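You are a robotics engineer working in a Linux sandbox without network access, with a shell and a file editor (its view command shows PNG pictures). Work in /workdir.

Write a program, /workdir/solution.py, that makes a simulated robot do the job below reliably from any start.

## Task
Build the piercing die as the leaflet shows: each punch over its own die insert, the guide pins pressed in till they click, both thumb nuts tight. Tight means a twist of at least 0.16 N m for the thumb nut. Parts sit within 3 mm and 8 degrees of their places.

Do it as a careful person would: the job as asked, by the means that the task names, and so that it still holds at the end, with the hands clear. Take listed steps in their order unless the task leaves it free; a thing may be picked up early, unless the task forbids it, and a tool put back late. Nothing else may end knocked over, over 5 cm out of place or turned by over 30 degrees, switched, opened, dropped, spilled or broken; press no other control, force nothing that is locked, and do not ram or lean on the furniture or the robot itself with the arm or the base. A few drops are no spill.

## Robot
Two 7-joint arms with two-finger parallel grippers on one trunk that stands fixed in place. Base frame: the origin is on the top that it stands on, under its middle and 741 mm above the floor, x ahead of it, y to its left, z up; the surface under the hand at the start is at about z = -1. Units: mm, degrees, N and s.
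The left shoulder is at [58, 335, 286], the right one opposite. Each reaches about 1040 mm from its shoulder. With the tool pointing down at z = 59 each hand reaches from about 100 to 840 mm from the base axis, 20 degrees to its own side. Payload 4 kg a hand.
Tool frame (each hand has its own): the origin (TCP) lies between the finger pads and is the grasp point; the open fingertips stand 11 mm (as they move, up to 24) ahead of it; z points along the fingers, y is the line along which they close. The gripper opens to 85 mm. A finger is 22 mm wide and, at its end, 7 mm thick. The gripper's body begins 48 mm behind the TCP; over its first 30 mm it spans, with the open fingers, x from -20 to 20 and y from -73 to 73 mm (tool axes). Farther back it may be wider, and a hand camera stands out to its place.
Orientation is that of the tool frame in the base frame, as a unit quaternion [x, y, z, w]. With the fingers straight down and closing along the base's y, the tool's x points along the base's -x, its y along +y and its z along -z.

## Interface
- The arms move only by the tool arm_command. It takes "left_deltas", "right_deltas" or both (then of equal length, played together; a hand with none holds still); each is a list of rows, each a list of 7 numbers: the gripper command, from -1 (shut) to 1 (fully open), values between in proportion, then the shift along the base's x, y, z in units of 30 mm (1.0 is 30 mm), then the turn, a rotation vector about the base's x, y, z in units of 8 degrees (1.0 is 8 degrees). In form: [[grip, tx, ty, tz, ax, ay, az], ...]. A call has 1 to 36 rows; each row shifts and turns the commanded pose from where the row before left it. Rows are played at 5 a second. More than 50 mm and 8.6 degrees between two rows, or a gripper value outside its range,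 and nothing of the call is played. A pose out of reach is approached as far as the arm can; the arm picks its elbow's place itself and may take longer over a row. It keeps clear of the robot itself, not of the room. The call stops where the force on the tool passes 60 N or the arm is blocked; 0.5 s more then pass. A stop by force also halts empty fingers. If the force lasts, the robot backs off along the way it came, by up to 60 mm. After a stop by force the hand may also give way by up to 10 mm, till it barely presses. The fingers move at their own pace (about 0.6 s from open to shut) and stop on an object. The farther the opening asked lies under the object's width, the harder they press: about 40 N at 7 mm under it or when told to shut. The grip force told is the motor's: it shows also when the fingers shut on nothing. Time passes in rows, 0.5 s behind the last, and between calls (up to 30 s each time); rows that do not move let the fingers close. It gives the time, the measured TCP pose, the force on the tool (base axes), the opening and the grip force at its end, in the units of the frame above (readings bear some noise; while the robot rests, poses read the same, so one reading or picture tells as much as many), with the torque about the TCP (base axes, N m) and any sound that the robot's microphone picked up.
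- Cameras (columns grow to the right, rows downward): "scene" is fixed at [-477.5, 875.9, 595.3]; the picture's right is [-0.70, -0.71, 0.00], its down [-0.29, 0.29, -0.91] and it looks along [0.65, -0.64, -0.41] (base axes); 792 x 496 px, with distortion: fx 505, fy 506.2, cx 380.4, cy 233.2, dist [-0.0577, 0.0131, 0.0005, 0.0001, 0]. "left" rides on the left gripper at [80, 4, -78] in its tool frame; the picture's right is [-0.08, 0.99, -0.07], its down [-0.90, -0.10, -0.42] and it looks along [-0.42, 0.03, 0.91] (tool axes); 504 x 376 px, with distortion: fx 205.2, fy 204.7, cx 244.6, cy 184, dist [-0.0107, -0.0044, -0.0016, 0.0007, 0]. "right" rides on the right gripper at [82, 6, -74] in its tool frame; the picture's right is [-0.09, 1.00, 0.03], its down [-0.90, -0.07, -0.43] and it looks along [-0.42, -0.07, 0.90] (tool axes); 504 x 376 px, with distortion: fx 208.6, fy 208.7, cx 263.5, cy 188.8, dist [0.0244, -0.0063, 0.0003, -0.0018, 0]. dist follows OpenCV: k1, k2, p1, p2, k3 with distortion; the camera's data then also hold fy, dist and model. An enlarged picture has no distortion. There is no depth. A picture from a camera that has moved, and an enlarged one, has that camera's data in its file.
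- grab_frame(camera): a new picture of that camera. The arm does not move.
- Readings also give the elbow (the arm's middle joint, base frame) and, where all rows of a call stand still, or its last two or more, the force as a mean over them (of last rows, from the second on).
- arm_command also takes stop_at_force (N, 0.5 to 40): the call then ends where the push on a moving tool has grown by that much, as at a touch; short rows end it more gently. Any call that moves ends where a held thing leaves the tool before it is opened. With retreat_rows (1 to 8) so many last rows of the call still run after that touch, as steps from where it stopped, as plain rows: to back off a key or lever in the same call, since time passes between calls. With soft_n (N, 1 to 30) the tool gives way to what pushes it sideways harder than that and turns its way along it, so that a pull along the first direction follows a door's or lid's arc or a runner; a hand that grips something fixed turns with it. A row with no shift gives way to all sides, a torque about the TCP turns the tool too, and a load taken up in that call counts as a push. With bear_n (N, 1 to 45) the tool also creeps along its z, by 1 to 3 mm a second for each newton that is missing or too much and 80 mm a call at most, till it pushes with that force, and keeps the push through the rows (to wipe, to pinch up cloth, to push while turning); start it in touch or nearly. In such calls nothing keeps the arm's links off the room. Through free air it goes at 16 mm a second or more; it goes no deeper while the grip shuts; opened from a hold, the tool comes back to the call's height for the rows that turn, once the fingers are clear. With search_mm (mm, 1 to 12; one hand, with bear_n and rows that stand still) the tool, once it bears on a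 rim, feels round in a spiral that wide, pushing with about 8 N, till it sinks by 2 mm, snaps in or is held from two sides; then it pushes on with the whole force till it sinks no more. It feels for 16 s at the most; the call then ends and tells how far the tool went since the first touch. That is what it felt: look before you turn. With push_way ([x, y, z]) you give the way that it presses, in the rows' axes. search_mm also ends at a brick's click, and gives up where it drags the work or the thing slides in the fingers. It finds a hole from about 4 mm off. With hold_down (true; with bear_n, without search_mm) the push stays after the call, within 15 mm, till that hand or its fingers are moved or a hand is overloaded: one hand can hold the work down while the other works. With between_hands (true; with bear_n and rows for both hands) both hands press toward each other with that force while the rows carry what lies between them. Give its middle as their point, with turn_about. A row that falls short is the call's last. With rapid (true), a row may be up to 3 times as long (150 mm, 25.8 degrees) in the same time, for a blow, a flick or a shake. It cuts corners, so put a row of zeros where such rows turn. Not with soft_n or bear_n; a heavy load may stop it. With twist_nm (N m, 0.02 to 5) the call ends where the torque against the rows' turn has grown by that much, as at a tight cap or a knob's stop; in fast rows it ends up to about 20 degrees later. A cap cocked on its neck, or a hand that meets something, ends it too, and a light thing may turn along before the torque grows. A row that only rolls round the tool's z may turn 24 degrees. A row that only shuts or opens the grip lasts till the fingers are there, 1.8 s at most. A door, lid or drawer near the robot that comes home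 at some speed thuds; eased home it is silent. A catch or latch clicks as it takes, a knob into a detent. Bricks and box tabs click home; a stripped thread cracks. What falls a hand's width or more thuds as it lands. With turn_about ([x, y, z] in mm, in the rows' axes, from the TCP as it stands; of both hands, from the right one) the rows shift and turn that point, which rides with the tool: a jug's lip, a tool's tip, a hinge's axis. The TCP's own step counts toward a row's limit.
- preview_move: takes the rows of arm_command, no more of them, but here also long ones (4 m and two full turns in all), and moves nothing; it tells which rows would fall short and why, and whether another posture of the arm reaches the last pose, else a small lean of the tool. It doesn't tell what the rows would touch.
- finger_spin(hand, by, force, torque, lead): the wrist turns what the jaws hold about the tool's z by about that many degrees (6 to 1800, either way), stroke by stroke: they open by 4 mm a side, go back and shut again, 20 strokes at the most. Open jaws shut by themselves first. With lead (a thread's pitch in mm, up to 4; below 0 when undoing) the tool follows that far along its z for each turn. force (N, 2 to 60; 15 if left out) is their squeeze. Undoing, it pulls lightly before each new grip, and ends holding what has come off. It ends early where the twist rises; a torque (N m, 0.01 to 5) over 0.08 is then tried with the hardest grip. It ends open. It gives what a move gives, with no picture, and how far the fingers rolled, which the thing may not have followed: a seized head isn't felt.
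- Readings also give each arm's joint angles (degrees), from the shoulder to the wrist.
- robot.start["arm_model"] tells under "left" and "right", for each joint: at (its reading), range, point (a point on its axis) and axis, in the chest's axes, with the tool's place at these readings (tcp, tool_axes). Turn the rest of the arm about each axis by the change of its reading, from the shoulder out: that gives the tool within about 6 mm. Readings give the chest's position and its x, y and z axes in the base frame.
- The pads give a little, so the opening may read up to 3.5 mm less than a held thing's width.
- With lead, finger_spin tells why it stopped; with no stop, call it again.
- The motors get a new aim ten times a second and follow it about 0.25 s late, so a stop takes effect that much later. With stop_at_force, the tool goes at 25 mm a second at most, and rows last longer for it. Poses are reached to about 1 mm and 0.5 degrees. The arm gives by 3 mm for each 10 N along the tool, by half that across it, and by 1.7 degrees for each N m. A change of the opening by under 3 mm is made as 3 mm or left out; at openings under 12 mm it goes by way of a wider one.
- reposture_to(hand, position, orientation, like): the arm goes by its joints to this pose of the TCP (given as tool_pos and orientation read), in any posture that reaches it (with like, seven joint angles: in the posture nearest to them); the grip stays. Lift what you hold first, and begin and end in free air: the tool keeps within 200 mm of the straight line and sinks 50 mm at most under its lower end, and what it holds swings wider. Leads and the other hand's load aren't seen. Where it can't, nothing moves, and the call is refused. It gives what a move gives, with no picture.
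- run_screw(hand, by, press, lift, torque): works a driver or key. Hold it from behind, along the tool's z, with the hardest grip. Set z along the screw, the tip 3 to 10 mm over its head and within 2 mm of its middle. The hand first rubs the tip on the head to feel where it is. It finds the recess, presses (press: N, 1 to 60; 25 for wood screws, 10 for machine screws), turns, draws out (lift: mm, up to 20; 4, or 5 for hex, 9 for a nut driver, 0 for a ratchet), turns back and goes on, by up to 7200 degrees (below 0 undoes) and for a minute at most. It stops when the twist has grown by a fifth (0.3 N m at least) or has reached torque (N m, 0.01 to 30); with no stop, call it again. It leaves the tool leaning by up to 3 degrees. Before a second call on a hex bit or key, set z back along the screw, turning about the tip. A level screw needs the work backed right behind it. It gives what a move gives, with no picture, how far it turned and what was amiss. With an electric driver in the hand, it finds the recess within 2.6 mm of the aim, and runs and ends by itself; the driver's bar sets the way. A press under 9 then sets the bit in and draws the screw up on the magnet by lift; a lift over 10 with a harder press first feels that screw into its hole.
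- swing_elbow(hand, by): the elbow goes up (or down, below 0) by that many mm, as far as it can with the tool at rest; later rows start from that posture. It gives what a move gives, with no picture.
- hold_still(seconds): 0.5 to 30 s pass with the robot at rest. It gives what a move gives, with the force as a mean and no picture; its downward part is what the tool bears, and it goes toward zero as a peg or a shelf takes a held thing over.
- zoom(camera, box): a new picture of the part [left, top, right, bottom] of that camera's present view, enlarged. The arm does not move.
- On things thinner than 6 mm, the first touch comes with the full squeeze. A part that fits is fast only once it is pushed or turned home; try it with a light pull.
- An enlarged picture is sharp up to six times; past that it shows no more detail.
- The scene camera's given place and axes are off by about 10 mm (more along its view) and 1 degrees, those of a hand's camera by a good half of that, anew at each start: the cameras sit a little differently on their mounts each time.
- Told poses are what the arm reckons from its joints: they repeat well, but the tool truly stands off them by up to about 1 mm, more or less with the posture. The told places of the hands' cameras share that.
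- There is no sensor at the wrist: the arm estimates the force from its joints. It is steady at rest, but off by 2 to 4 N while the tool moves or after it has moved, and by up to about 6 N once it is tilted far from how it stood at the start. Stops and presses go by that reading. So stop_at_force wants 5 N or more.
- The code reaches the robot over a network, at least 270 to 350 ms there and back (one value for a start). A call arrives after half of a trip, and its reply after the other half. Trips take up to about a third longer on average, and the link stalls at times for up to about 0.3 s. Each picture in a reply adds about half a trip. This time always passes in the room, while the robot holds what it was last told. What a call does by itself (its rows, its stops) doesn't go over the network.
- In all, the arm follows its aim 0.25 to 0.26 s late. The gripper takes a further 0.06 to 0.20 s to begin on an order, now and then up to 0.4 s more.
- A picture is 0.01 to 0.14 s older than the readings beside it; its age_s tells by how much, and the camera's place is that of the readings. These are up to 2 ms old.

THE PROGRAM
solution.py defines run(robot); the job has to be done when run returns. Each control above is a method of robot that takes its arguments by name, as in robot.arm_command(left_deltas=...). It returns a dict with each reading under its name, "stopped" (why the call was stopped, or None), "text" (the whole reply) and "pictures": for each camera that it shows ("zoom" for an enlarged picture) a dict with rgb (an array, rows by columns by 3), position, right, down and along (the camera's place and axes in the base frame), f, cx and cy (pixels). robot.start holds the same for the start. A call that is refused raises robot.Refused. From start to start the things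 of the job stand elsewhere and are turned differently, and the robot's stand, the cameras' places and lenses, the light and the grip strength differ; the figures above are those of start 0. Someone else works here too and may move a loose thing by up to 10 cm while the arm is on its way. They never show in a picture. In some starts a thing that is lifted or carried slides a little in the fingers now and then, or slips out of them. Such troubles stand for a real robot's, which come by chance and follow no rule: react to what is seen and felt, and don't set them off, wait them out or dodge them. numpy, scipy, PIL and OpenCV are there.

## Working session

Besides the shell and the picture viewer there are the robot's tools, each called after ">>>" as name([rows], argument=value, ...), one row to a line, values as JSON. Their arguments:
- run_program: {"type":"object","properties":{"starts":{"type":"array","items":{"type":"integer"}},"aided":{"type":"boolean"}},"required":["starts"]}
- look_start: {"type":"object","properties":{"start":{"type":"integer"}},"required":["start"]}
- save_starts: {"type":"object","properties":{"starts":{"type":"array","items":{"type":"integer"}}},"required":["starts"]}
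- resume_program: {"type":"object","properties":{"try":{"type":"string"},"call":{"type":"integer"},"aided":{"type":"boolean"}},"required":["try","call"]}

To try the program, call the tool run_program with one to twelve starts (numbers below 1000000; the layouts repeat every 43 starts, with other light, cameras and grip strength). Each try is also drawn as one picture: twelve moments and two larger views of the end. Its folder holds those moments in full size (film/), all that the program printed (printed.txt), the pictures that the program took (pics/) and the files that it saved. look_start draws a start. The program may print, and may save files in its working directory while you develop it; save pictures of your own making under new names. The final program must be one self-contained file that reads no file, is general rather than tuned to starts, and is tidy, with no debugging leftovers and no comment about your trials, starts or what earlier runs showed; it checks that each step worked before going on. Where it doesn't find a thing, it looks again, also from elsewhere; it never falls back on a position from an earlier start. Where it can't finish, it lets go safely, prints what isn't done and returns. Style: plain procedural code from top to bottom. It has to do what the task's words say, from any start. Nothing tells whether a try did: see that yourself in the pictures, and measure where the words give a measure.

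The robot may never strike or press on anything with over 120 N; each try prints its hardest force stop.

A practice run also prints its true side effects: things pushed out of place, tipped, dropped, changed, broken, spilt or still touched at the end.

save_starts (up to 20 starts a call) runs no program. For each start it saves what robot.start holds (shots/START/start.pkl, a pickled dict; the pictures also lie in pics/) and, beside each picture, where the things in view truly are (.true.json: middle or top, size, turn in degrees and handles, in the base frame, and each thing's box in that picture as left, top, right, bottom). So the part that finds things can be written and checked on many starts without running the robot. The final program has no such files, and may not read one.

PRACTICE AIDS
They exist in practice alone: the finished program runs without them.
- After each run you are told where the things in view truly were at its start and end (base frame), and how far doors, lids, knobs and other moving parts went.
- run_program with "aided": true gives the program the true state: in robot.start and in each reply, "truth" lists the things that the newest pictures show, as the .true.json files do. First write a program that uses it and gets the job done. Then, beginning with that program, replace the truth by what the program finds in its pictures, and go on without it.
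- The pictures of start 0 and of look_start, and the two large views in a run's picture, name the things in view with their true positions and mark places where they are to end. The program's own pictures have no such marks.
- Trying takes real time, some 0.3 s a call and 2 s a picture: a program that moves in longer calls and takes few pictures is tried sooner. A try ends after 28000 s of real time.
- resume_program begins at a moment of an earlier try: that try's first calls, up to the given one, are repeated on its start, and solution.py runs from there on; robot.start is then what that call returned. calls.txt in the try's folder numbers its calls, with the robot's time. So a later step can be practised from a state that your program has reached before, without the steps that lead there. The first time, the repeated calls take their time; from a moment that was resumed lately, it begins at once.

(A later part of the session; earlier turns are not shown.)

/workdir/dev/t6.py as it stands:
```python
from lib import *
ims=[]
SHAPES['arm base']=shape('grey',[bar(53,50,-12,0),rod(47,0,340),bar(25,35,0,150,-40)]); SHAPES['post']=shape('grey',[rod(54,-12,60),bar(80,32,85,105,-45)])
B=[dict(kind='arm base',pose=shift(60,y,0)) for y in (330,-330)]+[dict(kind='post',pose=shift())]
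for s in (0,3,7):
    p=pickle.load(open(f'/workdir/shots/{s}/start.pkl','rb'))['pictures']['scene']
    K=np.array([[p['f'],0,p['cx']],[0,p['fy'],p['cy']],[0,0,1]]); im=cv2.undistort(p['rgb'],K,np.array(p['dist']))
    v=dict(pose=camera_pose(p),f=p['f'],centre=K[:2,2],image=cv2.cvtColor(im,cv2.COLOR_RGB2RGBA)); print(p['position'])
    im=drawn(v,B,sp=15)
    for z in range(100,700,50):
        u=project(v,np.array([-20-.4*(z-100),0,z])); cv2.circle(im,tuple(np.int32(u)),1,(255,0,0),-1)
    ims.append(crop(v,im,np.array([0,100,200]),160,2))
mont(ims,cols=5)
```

View /tmp/m.png

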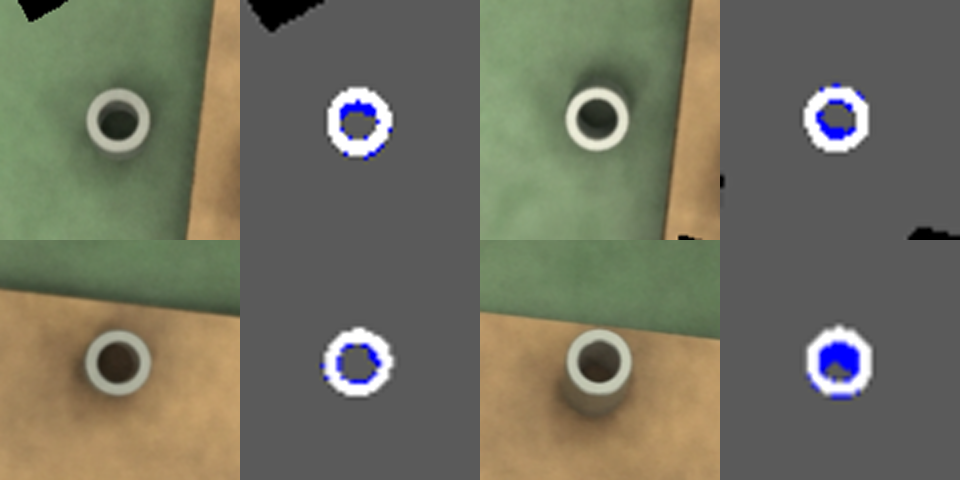

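```bash
cd /workdir; wc -l src/*.py; cat src/g_detect.py
```

```text
   47 src/a_head.py
   69 src/b_geom.py
  215 src/b_shapes.py
  101 src/c_robot.py
  203 src/d_vision.py
   53 src/e_calib.py
   94 src/f_world.py
  237 src/g_detect.py
  312 src/h_plan.py
  193 src/i_move.py
  467 src/j_task.py
 1991 total


# ---------------------------------------------------------------- finding loose parts

def hue(shades):
    return shades[..., ::2] - shades[..., 1:2]


def disc(radius):
    return cv2.getStructuringElement(cv2.MORPH_ELLIPSE, (2 * round(radius) + 1,) * 2)


def known_surfaces(view, size):
    """Per pixel, which surface should show (0 table, 1 board, 2 rack, from 3 on the die's) and if a body hides it."""
    material, hidden = np.zeros((2, *size), np.uint8)
    decks = [body['kind'] for body in die() if SHAPES[body['kind']]['extent'] > 90]
    prisms = [(body, prism) for body in scene() for role in ('solids', 'holes') for prism in SHAPES[body['kind']][role]]
    for body, prism in sorted(prisms, key=lambda pair: place_of(pair[0])[2] + pair[1][3]):
        form, points = SHAPES[body['kind']], apply(body['pose'], prism_points(prism))
        if form['colour'] == 'wood' and prism in form['solids']:
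            paint(material, view, points, 1 if prism == form['solids'][0] else 2)
        else:
            paint(hidden, view, points, 1)
        if body['kind'] in decks and prism == form['solids'][0]:
            top = points[prism_points(prism)[:, 2] == prism[3]]
            paint(material, view, top, 3 + decks.index(body['kind']))
            paint(hidden, view, top, 0)
    return material, hidden


def foreground(view):
    """A coarse copy of a downward view whose image holds, per pixel, the colour of what no known body explains.

    0 is unknown, 1 is background, and from 2 on the colours follow in the order of COLOURS.
    """
    image = cv2.resize(view['image'], None, fx=0.5, fy=0.5, interpolation=cv2.INTER_AREA)
    view = dict(view, f=view['f'] / 2, centre=view['centre'] / 2 - 0.25)
    shades = brightness(image) - STATE['cameras'][view['hand']]['grey']
    hues, light = hue(shades), shades[..., 1]
    material, hidden = known_surfaces(view, light.shape)
    shown = cv2.dilate(hidden | (image[..., 3] < 255), disc(1)) == 0
    plain = np.zeros(light.shape, bool)
    for value in np.unique(material[shown]):
        typical = hues[shown & (material == value) & ((hues[..., 0] < -0.07) | (value > 0))]
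        usual = np.median(typical, 0) if len(typical) else np.float32(HUES['table'])
        strength = np.clip(hues @ usual / (usual @ usual + 1e-6), 0.7, 1.1)[..., None]
        around = cv2.dilate((material == value).astype(np.uint8), disc(2)) > 0
        plain |= around & (np.linalg.norm(hues - strength * usual, axis=2) < 0.06)
    weight = (plain & shown & (material <= 3)).astype(np.float32)
    light = light - cv2.blur(light * weight, (41, 41)) / (cv2.blur(weight, (41, 41)) + 1e-6)
    for value in np.unique(material[shown & (material > 3)]):
        light[material == value] -= np.median(light[shown & (material == value)])
    plain &= (material < 3) | (np.abs(light) < 0.25)
    labels = 3 + np.linalg.norm(hues[..., None, :] - np.float32(list(HUES.values())), axis=3).argmin(2)
    labels[(labels == 3) & (light < -0.1)] = 2
    odd = (~plain & (labels < 2 + len(COLOURS))).astype(np.uint8)
    odd = cv2.morphologyEx(odd, cv2.MORPH_OPEN, disc(1)) > 0
    return dict(view, image=(np.where(odd, labels, 1) * shown).astype(np.uint8))


def labels_at(mask, points):
    return cv2.remap(mask['image'], project(mask, points).astype(np.float32), None, cv2.INTER_NEAREST)


def shows(labels, colour):
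    return np.isin(labels, [COLOURS.index(name) + 2 for name in MAY_LOOK.get(colour, [colour])])


def colour_votes(masks, grid, wanted):
    """For each point of a grid, how far the views agree that it shows one of the wanted colours."""
    labels = np.array([labels_at(mask, grid) for mask in masks])
    own = np.any([shows(labels, colour) for colour in wanted], 0).sum(0)
    return (own / (own + 1.5 * (labels == 1).sum(0) + 0.3 * (labels > 1).sum(0) + 0.3)).astype(np.float32)


def resting(kind, point, tilts, coarse=False):
    """The body in all its distinct turns at the given tilts, with its lowest point at the height of point."""
    form = SHAPES[kind]
    step, roll_step = (45, 45) if coarse else (240 / form['extent'], 240 / form['solids'][0][4])
    rolls = 360 / form['fold'] * fractions(360 / form['fold'], roll_step) if form['fold'] else [0]
    poses = []
    for tilt in tilts:
        if tilt % 180 == 0 and (tilt == 0 or not form['flips']):
            poses += list(turn(z=rolls) @ turn(y=tilt))
        elif 'plate' not in kind and (tilt <= 90 or not form['flips']):
            span = 180 if tilt == 90 and form['flips'] else 360
            poses += list(turn(z=span * fractions(span, step if tilt == 90 else 1.6 * step)) @ turn(y=tilt))
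    return [dict(kind=kind, pose=shift(*point - apply(pose, skin(kind))[:, 2].min() * UP) @ pose) for pose in poses]


def lean_of(body):
    """By how many degrees a body is off standing or lying."""
    return (angle_between(body['pose'][:3, 2], UP) + 45) % 90 - 45


def levelled(body):
    """A body that all but stands or lies is taken to do so exactly."""
    if abs(lean_of(body)) > 90 / SHAPES[body['kind']]['extent']:
        return None
    axis = unit(np.cross(body['pose'][:3, 2], UP))
    return dict(body, pose=nudged(body['pose'], np.r_[0, 0, 0, lean_of(body) * axis]))


def grounded(body):
    """A body that is just over or under the floor is taken to rest on it."""
    return moved(shift(z=-gap_under(body)), body) if abs(gap_under(body)) < 4.8 else body


def refine(body, views, others, reaches=(3, 2, 1.5, 1)):
    """Fits a loose part to the views: resting level on the floor under it, unless the pictures say otherwise."""
    free = fit(body, views, reaches, others, slack=(5, 5, 2, 6, 6, 10))
    if (sunk := STATE['table'] - apply(free['pose'], skin(body['kind']))[:, 2].min()) > 1:
        free = fit(moved(shift(z=sunk - 0.5), free), views, reaches[1:], others, slack=(5, 5, 0.1, 1, 1, 10))
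    level = levelled(free) or levelled(body)
    if level is None:
        return free
    level = fit(grounded(level), views, reaches[1:], others, slack=(5, 5, 0.1, 0.01, 0.01, 10))
    return level if level['match'] > free['match'] - 0.05 else free


def merit(body, masks):
    """How well edges, colour and support speak for a fitted part: about 0.6 or more for a true one."""
    points = apply(body['pose'], skin(body['kind']) * (0.8, 0.8, 0.95))
    others = near(obstacles_to(), place_of(body), 120)
    labels = np.vstack([labels_at(mask, points[None]) for mask in masks])
    shown, sightings = (labels > 0).sum() + 1, np.minimum(1, 3 * (labels > 0).mean(1)).sum()
    own, filled = shows(labels, SHAPES[body['kind']]['colour']).sum() / shown, (labels > 1).sum() / shown
    looks = max(0, 0.3 - own) + 0.5 * max(0, 0.7 - filled) + 0.35 * max(0, 1.7 - sightings)
    hovering = min(0.3, 0.03 * max(0, abs(gap_under(body)) - 2.5))
    buried = sum(is_inside(other, points + 2.5 * UP).mean() for other in others)
    leans_on_nothing = abs(lean_of(body)) > 10 and all(distance_to(other, points).min() > 8 for other in others)
    upside_down = body['pose'][2, 2] < -0.9
    covered = 0.3 * (1 - headroom(place_of(body))) ** 2
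    doubts = sum(np.linalg.norm(place_of(other) - place_of(body)) < 6
                 for other in STATE['doubted'] if other['kind'] == body['kind'])
    return (body['match'] * min(1, body['length'] / 120) - looks - hovering - buried - covered
            - 0.05 * (abs(lean_of(body)) > 1) - 0.08 * leans_on_nothing - 0.12 * upside_down - 0.04 * doubts)


def tipped(plate):
    """A plate in the slants that it may take where it has fallen across other things, at the height of the table."""
    frame = shift(*place_of(plate)[:2], STATE['table']) @ turn(z=heading_of(plate['pose']))
    slants = product((-4, 0, 4, 176, 180, 184), (0, 7, -7, 15, -15, 25, -25, 35, -35), (0, 20, -20, 45, -45, 90))
    return [dict(plate, pose=frame @ turn(z=yaw) @ turn(y=pitch) @ turn(x=roll)) for yaw, pitch, roll in slants]


def identify(kinds, point, views, masks):
    """The part of one of the kinds that best explains the pictures around a point."""
    others = near(scene(), point, 70)
    shown = [k for k, mask in enumerate(masks) if labels_at(mask, point[None, None])[0, 0]]
    shown = sorted(shown, key=lambda k: np.linalg.norm(place_of(views[k]) - point))[:4]
    views, masks = [views[k] for k in shown], [masks[k] for k in shown]
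    floors = floor_at(point + box_points((-24, -24, 15), (24, 24, 15), 3)) - STATE['table']

    def improved(best, guesses, reach, step, lifts):
        for guess in search(guesses, views[:3], (reach, reach), step, lifts, touching=point)[:3] if guesses else ():
            body = refine(guess, views, others, (1.3 * step, step, 1.5, 1))
            best = max(best, dict(body, merit=merit(body, masks)), key=lambda found: found['merit'])
        return best

    best = dict(kind='nothing', merit=-1)
    for tilt_groups in (((0, 180), (90,)), ((22, 158), (45, 135), (68, 112))) if shown else ():
        for kind, tilts in product(kinds, tilt_groups):
            step, lifts = 2.4, np.unique(np.round(floors / 4)) * 4
            if 'plate' in kind:
                step, lifts = 5, np.union1d(lifts, [20])
            guesses = resting(kind, np.r_[point[:2], STATE['table']], tilts)
            best = improved(best, guesses, SHAPES[kind]['extent'] + 6, step, lifts)
        if best['merit'] > 0.68:
            return best
    return improved(best, tipped(best), 36, 3, range(10, 121, 10)) if 'plate' in best['kind'] else best


def level_grid(low, high, pitch):
    return np.insert(np.moveaxis(np.mgrid[low[0]:high[0]:pitch, low[1]:high[1]:pitch], 0, -1).astype(float),
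                     2, STATE['table'], -1)


def map_clutter(views):
    """Notes, level by level, the wide areas through which no bare table is seen: furniture and other things."""
    masks = [foreground(view) for view in views]
    grid = level_grid(MAP_CORNER, MAP_CORNER + MAP_CELL * MAP_CELLS, MAP_CELL[0])
    bare = floor_at(grid + 115 * UP) < STATE['table'] + 1
    beside_robot = np.min([distance_to(body, grid) for body in STATE['robot parts']], 0) < 70
    free = True
    for level in range(MAP_CELLS[2] - 1):
        labels = np.array([labels_at(mask, grid + (15 + level * MAP_CELL[2]) * UP) for mask in masks])
        unseen = labels.max(0) == 0
        odd = bare & (cv2.blur(np.float32((labels > 1).sum(0) > 2 * (labels == 1).sum(0)), (5, 5)) > 0.3)
        wide = cv2.morphologyEx(np.uint8(odd | unseen), cv2.MORPH_OPEN, disc(5 if level else 8))
        areas = cv2.connectedComponents(1 - cv2.dilate(wide, disc(1)))[1]
        table = areas == np.bincount(areas[areas > 0], minlength=2).argmax()
        free = np.where(cv2.dilate(np.uint8(unseen), disc(2)), free, table) | beside_robot
        cells = np.minimum(100, cv2.distanceTransform(np.uint8(free), cv2.DIST_L2, 3))
        STATE['clutter'][..., level] = MAP_CELL[0] * cells


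def find_parts(views, wanted, low, high, least=0.5):
    """Adds to the loose parts those of the wanted kinds (a list with repeats) that show between two corners.

    The clearest are taken first, down to the least merit.
    Returns the points at which something of a wanted colour showed but could not be made out, the likeliest first.
    """
    masks = [foreground(view) for view in views]
    grid = level_grid(low, high, 3)
    grid[..., 2] = floor_at(grid + 105 * UP)
    busy = cv2.blur(colour_votes(masks, grid, COLOURS), (31, 31)) * (grid[..., 2] < STATE['table'] + 1)
    remote = np.min([distance_to(body, grid) for body in STATE['fixtures'][:2] + die()[:1]], 0)
    weight = np.exp(-(busy / 0.25) ** 2) / (1 + (remote / 250) ** 2) * headroom(grid) ** 2
    wanted, leads = list(wanted), []
    for needed, colour in product(np.arange(least, 0.6, 0.08)[::-1], SEARCH_ORDER):
        lifts, votes, misses = (8, 20, 48) if colour == 'black' else (8, 20), None, 0
        while misses < 6 and (kinds := sorted({kind for kind in wanted if SHAPES[kind]['colour'] == colour})):
            if votes is None:
                votes = weight * [cv2.GaussianBlur(colour_votes(masks, grid + lift * UP, [colour]), (0, 0), 2)
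                                  for lift in lifts]
            if votes.max() < 0.06:
                break
            k, i, j = np.unravel_index(votes.argmax(), votes.shape)
            point = grid[i, j] + lifts[k] * UP
            votes *= np.linalg.norm(grid[..., :2] - point[:2], axis=2) > 14
            if colour_votes(masks, point + box_points((-6, -6, 0), (6, 6, 0), 3)[None], [colour]).mean() < 0.05:
                continue
            body = identify(kinds, point, views, masks)
            if body['merit'] < needed:
                misses += 1
                leads.append((body['merit'], colour, point))
                continue
            STATE['loose'].append(body)
            wanted.remove(body['kind'])
            for mask, solid in product(masks, SHAPES[body['kind']]['solids']):
                paint(mask['image'], mask, apply(body['pose'], prism_points(solid) * 1.05), 0)
    colours, points = [SHAPES[kind]['colour'] for kind in wanted], []
    for _, colour, point in sorted(leads, key=lambda lead: -lead[0]):
        if colour in colours and all(np.linalg.norm(point - other) > 70 for other in points):
            points.append(point)
    return points
```

```bash
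cd /workdir; cat /tmp/t6.py; echo ------; cat dev/t8.py; echo ------; cat dev/rp.py; echo -----; cat dev/pl.py; ls runs | tail -40
```

```text
exec(open('/workdir/dev/pl.py').read())
R=rec('039_start55'); snap('039_start55',0); fresh(); STATE['robot']=None
V=scans(R,30,146); STATE['loose']=[p for p in STATE['loose'] if p['kind']!='spacer']
M=[foreground(v) for v in V]; ims=[]
print([STATE['cameras'][h]['grey'] for h in HANDS])
pal=np.uint8([(0,0,0),(90,90,90),(0,0,255),(255,255,255),(255,0,0),(255,255,0),(0,255,255),(255,128,0)])
for P in ((196,197,8.),(471,319,20.)):
    P=np.array(P); b=identify(['spacer'],P,V,M); print(b['merit'],b['match'],place_of(b),headroom(P),colour_votes(M,P+box_points((-6,-6,0),(6,6,0),3)[None],['white']).mean())
    for k in sorted(range(len(V)),key=lambda k:np.linalg.norm(place_of(V[k])-P))[:2]:
        ims+=[crop(V[k],V[k]['image'][...,:3].copy(),P,60,2),crop(M[k],pal[M[k]['image']],P,30,4)]
mont(ims,cols=4)
------
exec(open('/workdir/dev/rp.py').read())
ims=[]
for run in sys.argv[1:]:
    R=rec(run); n=snap(run,0); fresh(); V=scans(R,30,n); old=STATE['loose']; STATE['loose']=[]; t=time.time()
    map_clutter(V); t1=time.time()-t; leads=find_all_parts(V)
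    same=lambda a,B: any(a['kind']==b['kind'] and np.linalg.norm(place_of(a)-place_of(b))<4 for b in B)
    print(run,'%.0f/%.0fs'%(t1,time.time()-t),'missing',missing_kinds(),'new',[(b['kind'],place_of(b).round()) for b in STATE['loose'] if not same(b,old)],'gone',[(b['kind'],place_of(b).round()) for b in old if not same(b,STATE['loose'])],'low',[(b['kind'],round(float(b['merit']),2)) for b in STATE['loose'] if b['merit']<0.6],flush=True)
    k=len(STATE['loose']); F=list(STATE['fixtures']); review(V); print('   review dropped',k-len(STATE['loose']),[a is b for a,b in zip(F,STATE['fixtures'])])
    pickle.dump({k:v for k,v in STATE.items() if k!='readings'},open('world%d.pkl'%(100+int(run.split('start')[1])),'wb')); ims.append(clutter_pic())
mont(ims,cols=3)
------
exec(open('/workdir/dev/lib.py').read())
def rec(run):
    out=[None]; f=open(f'/workdir/runs/{run}/rec.pkl','rb')
    try:
        while 1: out.append(pickle.load(f))
    except Exception: return out
def snap(run,k=0):
    n,S=pickle.load(open(f'/workdir/runs/{run}/snap{k:02d}.pkl','rb')); STATE.update(S); return n
def dec(r): return dict(r,pictures={c:dict(p,rgb=cv2.imdecode(p['rgb'],1)) for c,p in r['pictures'].items()})
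def upto(R,n):
    for c,r in R[1:n+1]:
        if r: STATE['readings'].update(r)
def view(R,n,fingers=False):
    upto(R,n); p=dec(R[n][1])['pictures']['zoom']; h=min(HANDS,key=lambda h:np.linalg.norm(tool_pose(h)[:3,3]-p['position']))
    return make_view(h,p,opening(h),fingers)
class Replay:
    class Refused(Exception): pass
    def __init__(s,R,n,end=10**9): s.R=R; s.n=n; s.end=end
    def __getattr__(s,name):
        def f(**a):
            s.n+=1
            if s.n>=len(s.R) or s.n>s.end or s.R[s.n][0]!=name: raise StopIteration((s.n,name))
            if s.R[s.n][1] is None: raise s.Refused()
            return dec(s.R[s.n][1])
        return f
def scans(R,a=30,b=146):
    ns=[n for n in range(a,b) if R[n][0]=='zoom' and R[n-1][0]!='zoom' and all(n+i<len(R) and R[n+i][0]=='zoom' for i in range(7))]
    return [dict(stitch([view(R,n+i) for i in range(7)]),n=n) for n in ns]
def fresh():
    STATE.setdefault('doubted',[]); STATE['failed']={h:[] for h in HANDS}
    if STATE['clutter'].ndim==2: STATE['clutter']=np.full(MAP_CELLS,np.inf)
def clutter_pic():
    im=np.zeros((*MAP_CELLS[:2],3),np.uint8); im[:]=40
    for k in range(6): im[STATE['clutter'][...,k]==0]=[(0,0,200),(0,140,200),(0,170,0),(200,200,0),(230,120,0),(230,0,0)][k]
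    for b in scene():
        for p in ((apply(b['pose'],skin(b['kind']))[:,:2]-MAP_CORNER[:2])/5).astype(int):
            if 0<=p[0]<220 and 0<=p[1]<420: im[p[0],p[1]]=255
    return np.ascontiguousarray(im[::-1,::-1])
-----
exec(open('/workdir/dev/rp.py').read())
def desc(p): return p and '%s c%.0f w%.0f gap%d tilt %d>%d'%(p['hand'],p['cost'],p['width'],p['gap'],angle_between((p['source']@p['grip'])[:3,2],-UP),angle_between((p['target']@p['grip'])[:3,2],-UP))+' at %s'%p['target'][:2,3].round()
_s=open('/workdir/dev/t11.py').read(); exec(_s[_s.index('def sim'):_s.index("if __name__")])
def blame(hand,tool,hull,part=None):
    return (round(float(strain(hand,tool[None])[0]),1),round(float(strain(hand,shift(z=90)@tool[None])[0]),1),joints_for(hand,tool).round(),[(b['kind'],l,c.round(1)) for b in scene(part) for l in (0,HOVER) if (c:=crowding(over(tool[None],l),hull,boxed([b]))[0]-crowding(over(tool[None],l),hull,[])[0])>0.3],crowding(tool[None],hull,[]))
028_start29
028_start30
028_start31
028_start32
028_start63
030_start27
031_start33
031_start34
031_start35
031_start36
031_start37
031_start38
031_start39
031_start40
031_start41
031_start42
032_start35
033_start35
034_start39
035_start39
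036_start42
037_start44
037_start45
037_start46
037_start47
037_start48
037_start49
037_start50
037_start51
037_start52
037_start53
038_start53
039_start54
039_start55
039_start56
039_start57
039_start58
039_start59
039_start60
039_start61
```

```bash
cd /workdir; cat src/a_head.py src/b_geom.py src/f_world.py src/i_move.py
```

```text
"""Builds the piercing die of the leaflet with a two-armed robot. Units: mm, degrees, N."""
from collections import Counter
from functools import lru_cache, reduce
from itertools import product

import cv2
import numpy as np
from scipy.spatial.transform import Rotation

HANDS = ('left', 'right')
SIDE = {'left': 1, 'right': -1}
SHOULDER = {'left': np.array([60.0, 330.0, 286.0]), 'right': np.array([60.0, -330.0, 286.0])}
JOINT_SENSE = {'left': np.array([-1, 1, 1, 1, 1, 1, 1]), 'right': np.array([1, 1, -1, 1, -1, 1, -1])}
UPPER_ARM, FOREARM, HAND_LENGTH = 420.8, 314.4, 309.6
JOINT_LOW = np.array([-82, -45, -90, 14, -140, 16, -163])
JOINT_HIGH = np.array([135, 100, 90, 142, 140, 113, 163])
ARM_ERROR = np.array([0.3, 0.3, 0.3, 0.06, 0.06, 0.06])
ARM_GIVE = 0.15
CAMERA_ERROR = np.array([6, 6, 6, 0.6, 0.6, 0.6, 0.4])
PAD_STRIP = np.array([(11.05, 1.5, -38.4), (11.05, 6.6, -38.4), (10.8, 6.6, -4.0), (10.8, 1.5, -4.0)])
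MAP_CORNER, MAP_CELL, MAP_CELLS = np.array([-200, -1050, 20]), np.array([5, 5, 35]), np.array([220, 420, 7])
HUES = {'white': (0.02, -0.03), 'red': (0.85, -0.1), 'brass': (0.2, -0.6), 'blue': (-0.24, 0.28),
        'orange': (0.48, -0.48), 'table': (-0.14, -0.14)}
COLOURS = ('black', 'white', 'red', 'brass', 'blue', 'orange')
SEARCH_ORDER = ('blue', 'orange', 'red', 'white', 'black', 'brass')
MAY_LOOK = {'orange': ('orange', 'brass')}
SCAN_BOXES = [[20 + 152 * i, 10 + 115 * j, 180 + 152 * i, 130 + 115 * j] for i in range(3) for j in range(2)]
SCAN_BOXES.append([150, 225, 354, 376])
HOVER = 42
COST_LIMIT = 75
STUD_TOP = 89
PRESS_FORCES = ((10, 16, 22, 28), (16, 26, 32, 38), (20, 32, 40, 45), (20, 32, 40, 45))
NUT_LEAD, NUT_SNUG, NUT_FIRM = 1.25, 0.25, 0.4

# The leaflet's steps: the part, where its middle belongs in the shoe's frame, and the height of what it first enters.
STEPS = [('small insert', (-39, 0, -1), 0), ('square insert', (0, 0, -1), 0), ('large insert', (40, 0, -1), 0),
         ('guide pin', (-39, -42, 3), 0), ('guide pin', (39, -42, 3), 0),
         ('spacer', (-78, 0, 8), STUD_TOP), ('spacer', (78, 0, 8), STUD_TOP),
         ('stripper plate', (0, 0, 20), STUD_TOP),
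         ('spring', (-78, 0, 36.5), STUD_TOP), ('spring', (78, 0, 36.5), STUD_TOP),
         ('holder plate', (0, 0, 54), STUD_TOP),
         ('small punch', (-39, 0, 44.5), 59), ('square punch', (0, 0, 44.5), 59), ('large punch', (40, 0, 44.5), 59),
         ('collar', (-78, 0, 65.2), STUD_TOP), ('collar', (78, 0, 65.2), STUD_TOP),
         ('backing plate', (0, 0, 75.3), STUD_TOP),
         ('thumb nut', (-78, 0, 87), STUD_TOP), ('thumb nut', (78, 0, 87), STUD_TOP)]
UP = np.array([0.0, 0.0, 1.0])
STATE = {}


# ---------------------------------------------------------------- geometry

def unit(v):
    return v / (np.linalg.norm(v, axis=-1, keepdims=True) + 1e-12)


def shift(x=0.0, y=0.0, z=0.0):
    """A pure translation as a 4 x 4 pose; arrays give a stack of poses."""
    offset = np.stack(np.broadcast_arrays(x, y, z), -1)
    pose = np.tile(np.eye(4), offset.shape[:-1] + (1, 1))
    pose[..., :3, 3] = offset
    return pose


def turn(x=0.0, y=0.0, z=0.0):
    """A rotation vector in degrees as a 4 x 4 pose; arrays give a stack of poses."""
    vector = np.stack(np.broadcast_arrays(x, y, z), -1).astype(float)
    pose = np.tile(np.eye(4), (vector.size // 3, 1, 1))
    pose[:, :3, :3] = Rotation.from_rotvec(vector.reshape(-1, 3), degrees=True).as_matrix()
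    return pose.reshape(vector.shape[:-1] + (4, 4))


def apply(pose, points):
    return np.asarray(points) @ np.swapaxes(pose[..., :3, :3], -1, -2) + (
        pose[:3, 3] if pose.ndim == 2 else pose[..., None, :3, 3])


def local(pose, points):
    return (np.asarray(points) - pose[:3, 3]) @ pose[:3, :3]


def nudged(pose, step):
    """The pose shifted by step[:3] and turned about its own origin by step[3:], in base axes."""
    result = turn(*step[3:6]) @ pose
    result[:3, 3] = pose[:3, 3] + step[:3]
    return result


def step_between(start, end):
    rotation = Rotation.from_matrix(end[:3, :3] @ start[:3, :3].T)
    return np.r_[end[:3, 3] - start[:3, 3], rotation.as_rotvec(degrees=True)]


def angle_between(a, b):
    return np.degrees(np.arccos(np.clip((unit(a) * unit(b)).sum(-1), -1, 1)))


def heading_of(pose):
    return np.degrees(np.arctan2(pose[1, 0], pose[0, 0]))


def joints_for(hand, tool):
    """Elbow-up joint angles, in the right-handed sense of tool_for, that give the tool pose(s)."""
    wrist = tool[..., :3, 3] - HAND_LENGTH * tool[..., :3, 2] - SHOULDER[hand]
    reach = np.linalg.norm(wrist, axis=-1)
    elbow = np.arccos(np.clip((reach ** 2 - UPPER_ARM ** 2 - FOREARM ** 2) / (2 * UPPER_ARM * FOREARM), -1, 1))
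    lean = np.arccos(wrist[..., 2] / reach) - np.arctan2(FOREARM * np.sin(elbow), UPPER_ARM + FOREARM * np.cos(elbow))
    bearing = np.arctan2(wrist[..., 1], wrist[..., 0])
    m = turn(y=-np.degrees(lean + elbow)) @ turn(z=-np.degrees(bearing)) @ tool @ turn(z=180)
    return np.degrees(np.stack([bearing, lean, 0 * lean, elbow, np.arctan2(m[..., 1, 2], m[..., 0, 2]),
                                np.arccos(np.clip(m[..., 2, 2], -1, 1)), np.arctan2(m[..., 2, 1], -m[..., 2, 0])], -1))


def tool_for(hand, joints):
    q = np.asarray(joints, float).T
    return (shift(*SHOULDER[hand]) @ turn(z=q[0]) @ turn(y=q[1]) @ turn(z=q[2]) @ shift(z=UPPER_ARM) @ turn(y=q[3])
            @ turn(z=q[4]) @ shift(z=FOREARM) @ turn(y=q[5]) @ turn(z=q[6] + 180) @ shift(z=HAND_LENGTH))


# ---------------------------------------------------------------- what stands where

def place_of(body):
    return body['pose'][:3, 3]


def moved(pose, body):
    return dict(body, pose=pose @ body['pose'])


def near(bodies, point, distance):
    return [body for body in bodies if distance_to(body, point) < distance]


def die():
    """The shoe, once it is found, and the parts built onto it."""
    shoe = STATE['shoe']
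    return [shoe] + [moved(shoe['pose'], part) for part in STATE['built']] if shoe else []


def is_over_shoe(body):
    return np.isfinite(first_hit(STATE['shoe'], place_of(body) + 150 * UP, -UP))


def scene(without=None):
    return [body for body in STATE['robot parts'] + STATE['fixtures'] + die() + STATE['loose'] if body is not without]


def obstacles_to(part=None):
    """The scene, with the zones that the robot keeps its hands out of in place of its own parts as they look."""
    return [dict(body, kind=body['kind'] + ' zone') if body['kind'] + ' zone' in SHAPES else body
            for body in scene(part)]


def surroundings(part, point):
    """What the hand may meet when it holds the part at a point: the larger a thing, the farther off it counts."""
    return [body for body in obstacles_to(part) if distance_to(body, point) < 130 + SHAPES[body['kind']]['extent']]


def forget(part):
    STATE['loose'] = [other for other in STATE['loose'] if other is not part]


def doubt(part):
    """Forgets a part, so that it is looked for anew and needs better evidence to be found at the same place."""
    forget(part)
    STATE['doubted'].append(part)
    STATE['leads'].insert(0, place_of(part))


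def floor_at(points):
    """Height of the nearest surface under each point that a part can rest on."""
    drop = points[..., 2] - STATE['table']
    for body in STATE['fixtures'] + die():
        drop = np.minimum(drop, first_hit(body, points, -UP))
    return points[..., 2] - drop


def is_overhung(tools):
    """Whether the way straight up from the tool pose(s) is barred.

    It is so under the post's foot, which juts out, beside an arm's base, and for a finger that reaches under a part.
    """
    points = tools[..., :3, 3] * (1, 1, 0) + 94 * UP
    post, *bases = (distance_to(body, points) for body in STATE['robot parts'])
    return (post < 45) | (np.min(bases, 0) < 55) | (np.abs(tools[..., 2, 1]) > 0.2)


def over(tools, height):
    """The tool pose(s) raised by a height: straight up, but at first along the fingers where they are overhung."""
    back = min(height, HOVER) * is_overhung(tools) / tools[..., 2, 2]
    return shift(back * tools[..., 0, 2], back * tools[..., 1, 2], height) @ tools


def gap_under(body):
    """How far a body is over the floor: its lowest points count, unless they hang over an edge."""
    points = apply(body['pose'], skin(body['kind']))
    lowest = points[points[:, 2] < points[:, 2].min() + 2]
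    gap = (lowest[:, 2] - floor_at(lowest + 5 * UP)).min()
    return gap if gap < 5 else max(0, (points[:, 2] - floor_at(points + 5 * UP)).min())


def clutter_distance(points):
    """Level distance to the nearest place where furniture or some other thing may stand."""
    cells = np.clip(((points - MAP_CORNER - STATE['table'] * UP) / MAP_CELL).astype(int), 0, MAP_CELLS - 1)
    return STATE['clutter'][cells[..., 0], cells[..., 1], cells[..., 2]]


def headroom(points):
    """Which share of the air over each point is free of furniture and other things."""
    heights = STATE['table'] + MAP_CORNER[2] + MAP_CELL[2] * np.arange(0.5, MAP_CELLS[2] - 1)
    return np.mean([clutter_distance(points * (1, 1, 0) + height * UP) > 0 for height in heights], 0)


# ---------------------------------------------------------------- getting about and looking

def is_at(hand, pose):
    return np.abs(step_between(tool_pose(hand), pose)).max() < 3


def holding(hand):
    return bool(STATE['held']) and abs(opening(hand) - STATE['held']['width']) < 5


def has_reached(hand, goal):
    """Tells whether the tool is at the goal, after one gentle try if it is nearly there; a failure is remembered."""
    if not is_at(hand, goal) and np.abs(step_between(tool_pose(hand), goal)).max() < 12:
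        STATE['aim'][hand] = tool_pose(hand)
        follow(hand, [goal], stride=2, stop_at_force=8)
    if not is_at(hand, goal):
        STATE['failed'][hand].append(goal)
    return is_at(hand, goal)


def travel(hand, goal):
    """Takes the tool through free air to the goal, unless it loses its load; the other arm first makes way."""
    if STATE['busy'] not in (hand, None):
        park()
    STATE['busy'], loaded, route = hand, holding(hand), []
    if np.abs(step_between(tool_pose(hand), goal) * (1, 1, 0, 1, 1, 1)).max() > 8:
        route = plan_route(hand, goal)
    for k, pose in enumerate(route + [goal]):
        if is_at(hand, pose):
            continue
        if k == len(route):
            feel(hand, pose, 12, stride=10)
        elif k == 0:
            follow(hand, [pose], stride=30)
        elif not reposture(hand, pose):
            follow(hand, swing(hand, tool_pose(hand), joint_angles(hand), pose)[1:], stop_at_force=12)
        if holding(hand) != loaded:
            return False
        if (k or not route) and not has_reached(hand, pose):
            STATE['failed'][hand] += [goal] * (pose is not goal)
            return False
    return True


def park():
    hand = STATE['busy']
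    if hand and not any(travel(hand, neutral(hand, 60 * SIDE[hand])) for _ in range(3)):
        raise RuntimeError(f'the {hand} arm could not get out of the way')
    STATE['busy'] = None


def zoomed(hand, box, fingers=False):
    return make_view(hand, call('zoom', camera=hand, box=box)['pictures']['zoom'], opening(hand), fingers)


def look(hand, points, margin, fingers=False):
    """An enlarged view that holds the points and a margin (mm) around them."""
    camera = STATE['cameras'][hand]
    points = np.reshape(points, (-1, 1, 3)) + margin * np.vstack([np.eye(3), -np.eye(3)])
    pixels = project(dict(camera, pose=tool_pose(hand) @ camera['mount']), points.reshape(-1, 3)).clip(0, (504, 376))
    half = np.maximum(np.ptp(pixels, axis=0) / 2, (42, 32))
    middle = np.clip((pixels.min(0) + pixels.max(0)) / 2, half, (504, 376) - half)
    return zoomed(hand, np.round(np.r_[middle - half, middle + half]).astype(int).tolist(), fingers)


def look_at(hand, body, margin):
    return look(hand, apply(body['pose'], skin(body['kind'])), margin)


def scan(x, y, height=400, hands=HANDS):
    """Views of the table (one, or none if no hand gets there) from about over a point."""
    options, headings, obstacles = [], np.arange(-90, 91, 15), boxed(scene())
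    for hand, ahead, tilt, z in product(hands, (0, 60, -60, 120), (0, 12), {height, 400}):
        tools = pointing((x + ahead, y, STATE['table'] + z), headings, tilt) @ shift(-80, 0, 78)
        costs = (strain(hand, tools) + reluctance(hand, tools) / 2 + np.abs(headings) / 90 + abs(ahead) / 40 + z / 40
                 - tilt / 20 + 2 * (y * SIDE[hand] < 0))
        options += [(cost, hand, tool) for cost, tool in zip(costs, tools) if np.isfinite(cost)]
    for _, hand, tool in sorted(options, key=lambda option: option[0]):
        if crowding(tool[None], hand_hull(85), obstacles, 30)[0] < 1:
            return [stitch([zoomed(hand, box) for box in SCAN_BOXES])] if travel(hand, tool) else []
    return []


# ---------------------------------------------------------------- getting to know the workplace

def find_fixture(kind, views, centre, reach, yaws, lifts=(0,), lean=0):
    """The best fit of a large thing, looked for around a centre."""
    views = sorted(views, key=lambda view: abs(place_of(view)[1] - centre[1]))[:6]
    guesses = [dict(kind=kind, pose=shift(*centre) @ turn(z=yaw) @ turn(y=-lean)) for yaw in yaws]
    slack = (30, 30, 5, 1, 5, 20) if lean else (30, 30, 5, 0.01, 0.01, 20)
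    fits = [fit(guess, views, (8, 6, 4, 3, 2, 1.5), slack=slack)
            for guess in search(guesses, views, reach, 6, lifts)[:3]]
    return max(fits, key=lambda body: body['match'] * body['length'])


def find_shoe(hand):
    """Finds the shoe roughly, with a camera that is not calibrated yet, and the leaflet behind it."""
    views, best = [], dict(match=0)
    for x, y in product((350, 250), (150, -100, 330, -250)):
        for view in scan(x, y, hands=[hand]):
            views.append(view)
            shoe = find_fixture('shoe', [view], (310, y, 20), (150, 200), range(0, 360, 5), (-18, 0, 18))
            best = max(best, dict(shoe, match=shoe['match'] * min(1, shoe['length'] / 1100)), key=lambda b: b['match'])
        if best['match'] > 0.55 and len(views) > 1:
            STATE.update(shoe=best, table=place_of(best)[2] - 22)
            STATE['fixtures'] = find_leaflet(views)
            return
    raise RuntimeError('the die shoe was not found')


def find_leaflet(views):
    centre = (520, place_of(STATE['shoe'])[1], STATE['table'] + 7)
    leaflet = find_fixture('leaflet', views, centre, (110, 180), np.arange(-20, 21, 2.5), lean=60)
    foot = shift(*place_of(leaflet)[:2], STATE['table']) @ turn(z=heading_of(leaflet['pose']))
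    return [leaflet, dict(kind='leaflet foot', pose=foot)]


def calibration_poses(hand):
    """Five poses from which the shoe is seen, turned against each other as far as is comfortable."""
    tools = np.array([pointing(place_of(STATE['shoe']), heading, tilt) @ shift(-20, 0, -180)
                      for heading in range(0, 360, 15) for tilt in (-15, 0, 15, 28)])
    costs = strain(hand, tools) + crowding(tools, hand_hull(85), boxed(scene()), 50)
    chosen = [costs.argmin()]
    while len(chosen) < 5:
        differences = (tools[:, None] - tools[chosen])[..., :3, :3] * (1, 1, 3)
        chosen.append((3 * np.linalg.norm(differences, axis=(2, 3)).min(1) - costs).argmax())
    return sorted(tools[chosen], key=lambda tool: joints_for(hand, tool)[6])


def calibrate(hand):
    """Finds how the hand's camera really sits, from views of the shoe and of the finger pads."""
    shoe, views, fits = STATE['shoe'], [], []
    for tool in calibration_poses(hand):
        travel(hand, tool)
        views.append(look_at(hand, shoe, 35))
        for half_turn in (0, 180):
            guesses = [dict(shoe, pose=shoe['pose'] @ turn(z=half_turn + yaw)) for yaw in (-3, 0, 3)]
            guess = search(guesses, views[-1:], (44, 44), 4, np.arange(-32, 33, 8))[0]
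            fits.append(fit(guess, views[-1:], (6, 4, 3, 2, 1.5, 1), slack=(20, 20, 20, 2, 2, 5)))
    shoes = max(fits[::2], fits[1::2], key=lambda shoes: sum(body['match'] for body in shoes))
    good = [k for k, body in enumerate(shoes) if body['match'] > 0.75 * max(other['match'] for other in shoes)]
    views, shoes = [views[k] for k in good], [shoes[k] for k in good]
    adjust_camera(hand, views, shoes, [], (1.5, 1, 1))
    pad_views = []
    for width in (85, 24):
        set_grip(hand, width)
        pad_views.append(look(hand, apply(tool_pose(hand), pad_edges(width)[0]), 8, fingers=True))
    pose, match = adjust_camera(hand, views, shoes, pad_views, (2, 1.5, 1, 0.7, 0.5))
    top = apply(pose, [[(x, y, 0) for x in range(-100, 101, 20) for y in (-50, -28, 28, 50)]])
    pixels = np.vstack([sample(view, top)[0] for view in views])
    STATE['cameras'][hand]['grey'] = np.median(brightness(pixels[pixels[:, 3] == 255]), 0)
    STATE.update(shoe=dict(shoe, pose=shift(*pose[:3, 3]) @ turn(z=heading_of(pose))), table=pose[2, 3] - 22)
    return len(views) > 2 and match > 0.3


def survey(hands=HANDS, xs=(210, 430), first=470):
    """Views of the whole table, or of the side of one hand."""
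    rows = [y for y in place_of(STATE['shoe'])[1] + np.arange(first, -620, -200) if HANDS[int(y < 0)] in hands]
    return [view for k, y in enumerate(rows) for x in xs[::(-1) ** k] for view in scan(x, y, hands=hands)]


def missing_kinds():
    known = Counter(part['kind'] for part in STATE['loose'] + STATE['built'])
    return list((Counter(kind for kind, _, _ in STEPS) - known).elements())


def find_all_parts(views):
    x, y = min(place_of(view)[0] for view in views), place_of(STATE['shoe'])[1]
    return find_parts(views, missing_kinds(), (min(20, x - 120), y - 720), (680, y + 660))


def explore():
    """Calibrates both cameras and finds the shoe, the boards, the leaflet and the parts."""
    for hand in HANDS:
        follow(hand, [raised(tool_pose(hand), 330)])
    for hand in sorted(HANDS, key=lambda hand: -SIDE[hand] * tool_pose(hand)[1, 3]):
        STATE['busy'] = hand
        park()
    find_shoe('left')
    views = []
    for hand in HANDS:
        if not calibrate(hand):
            find_shoe(hand)
            if not calibrate(hand):
                raise RuntimeError(f'the {hand} camera could not be calibrated')
        views += survey([hand])
    y, z = place_of(STATE['shoe'])[1], STATE['table'] + 12
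    STATE['fixtures'] = [find_fixture(kind, views, (370, y + offset, z), (150, 180), range(-30, 31, 3))
                         for kind, offset in (('parts board', 350), ('plate board', -350))] + find_leaflet(views)
    map_clutter(views)
    STATE['leads'] = find_all_parts(views)
```

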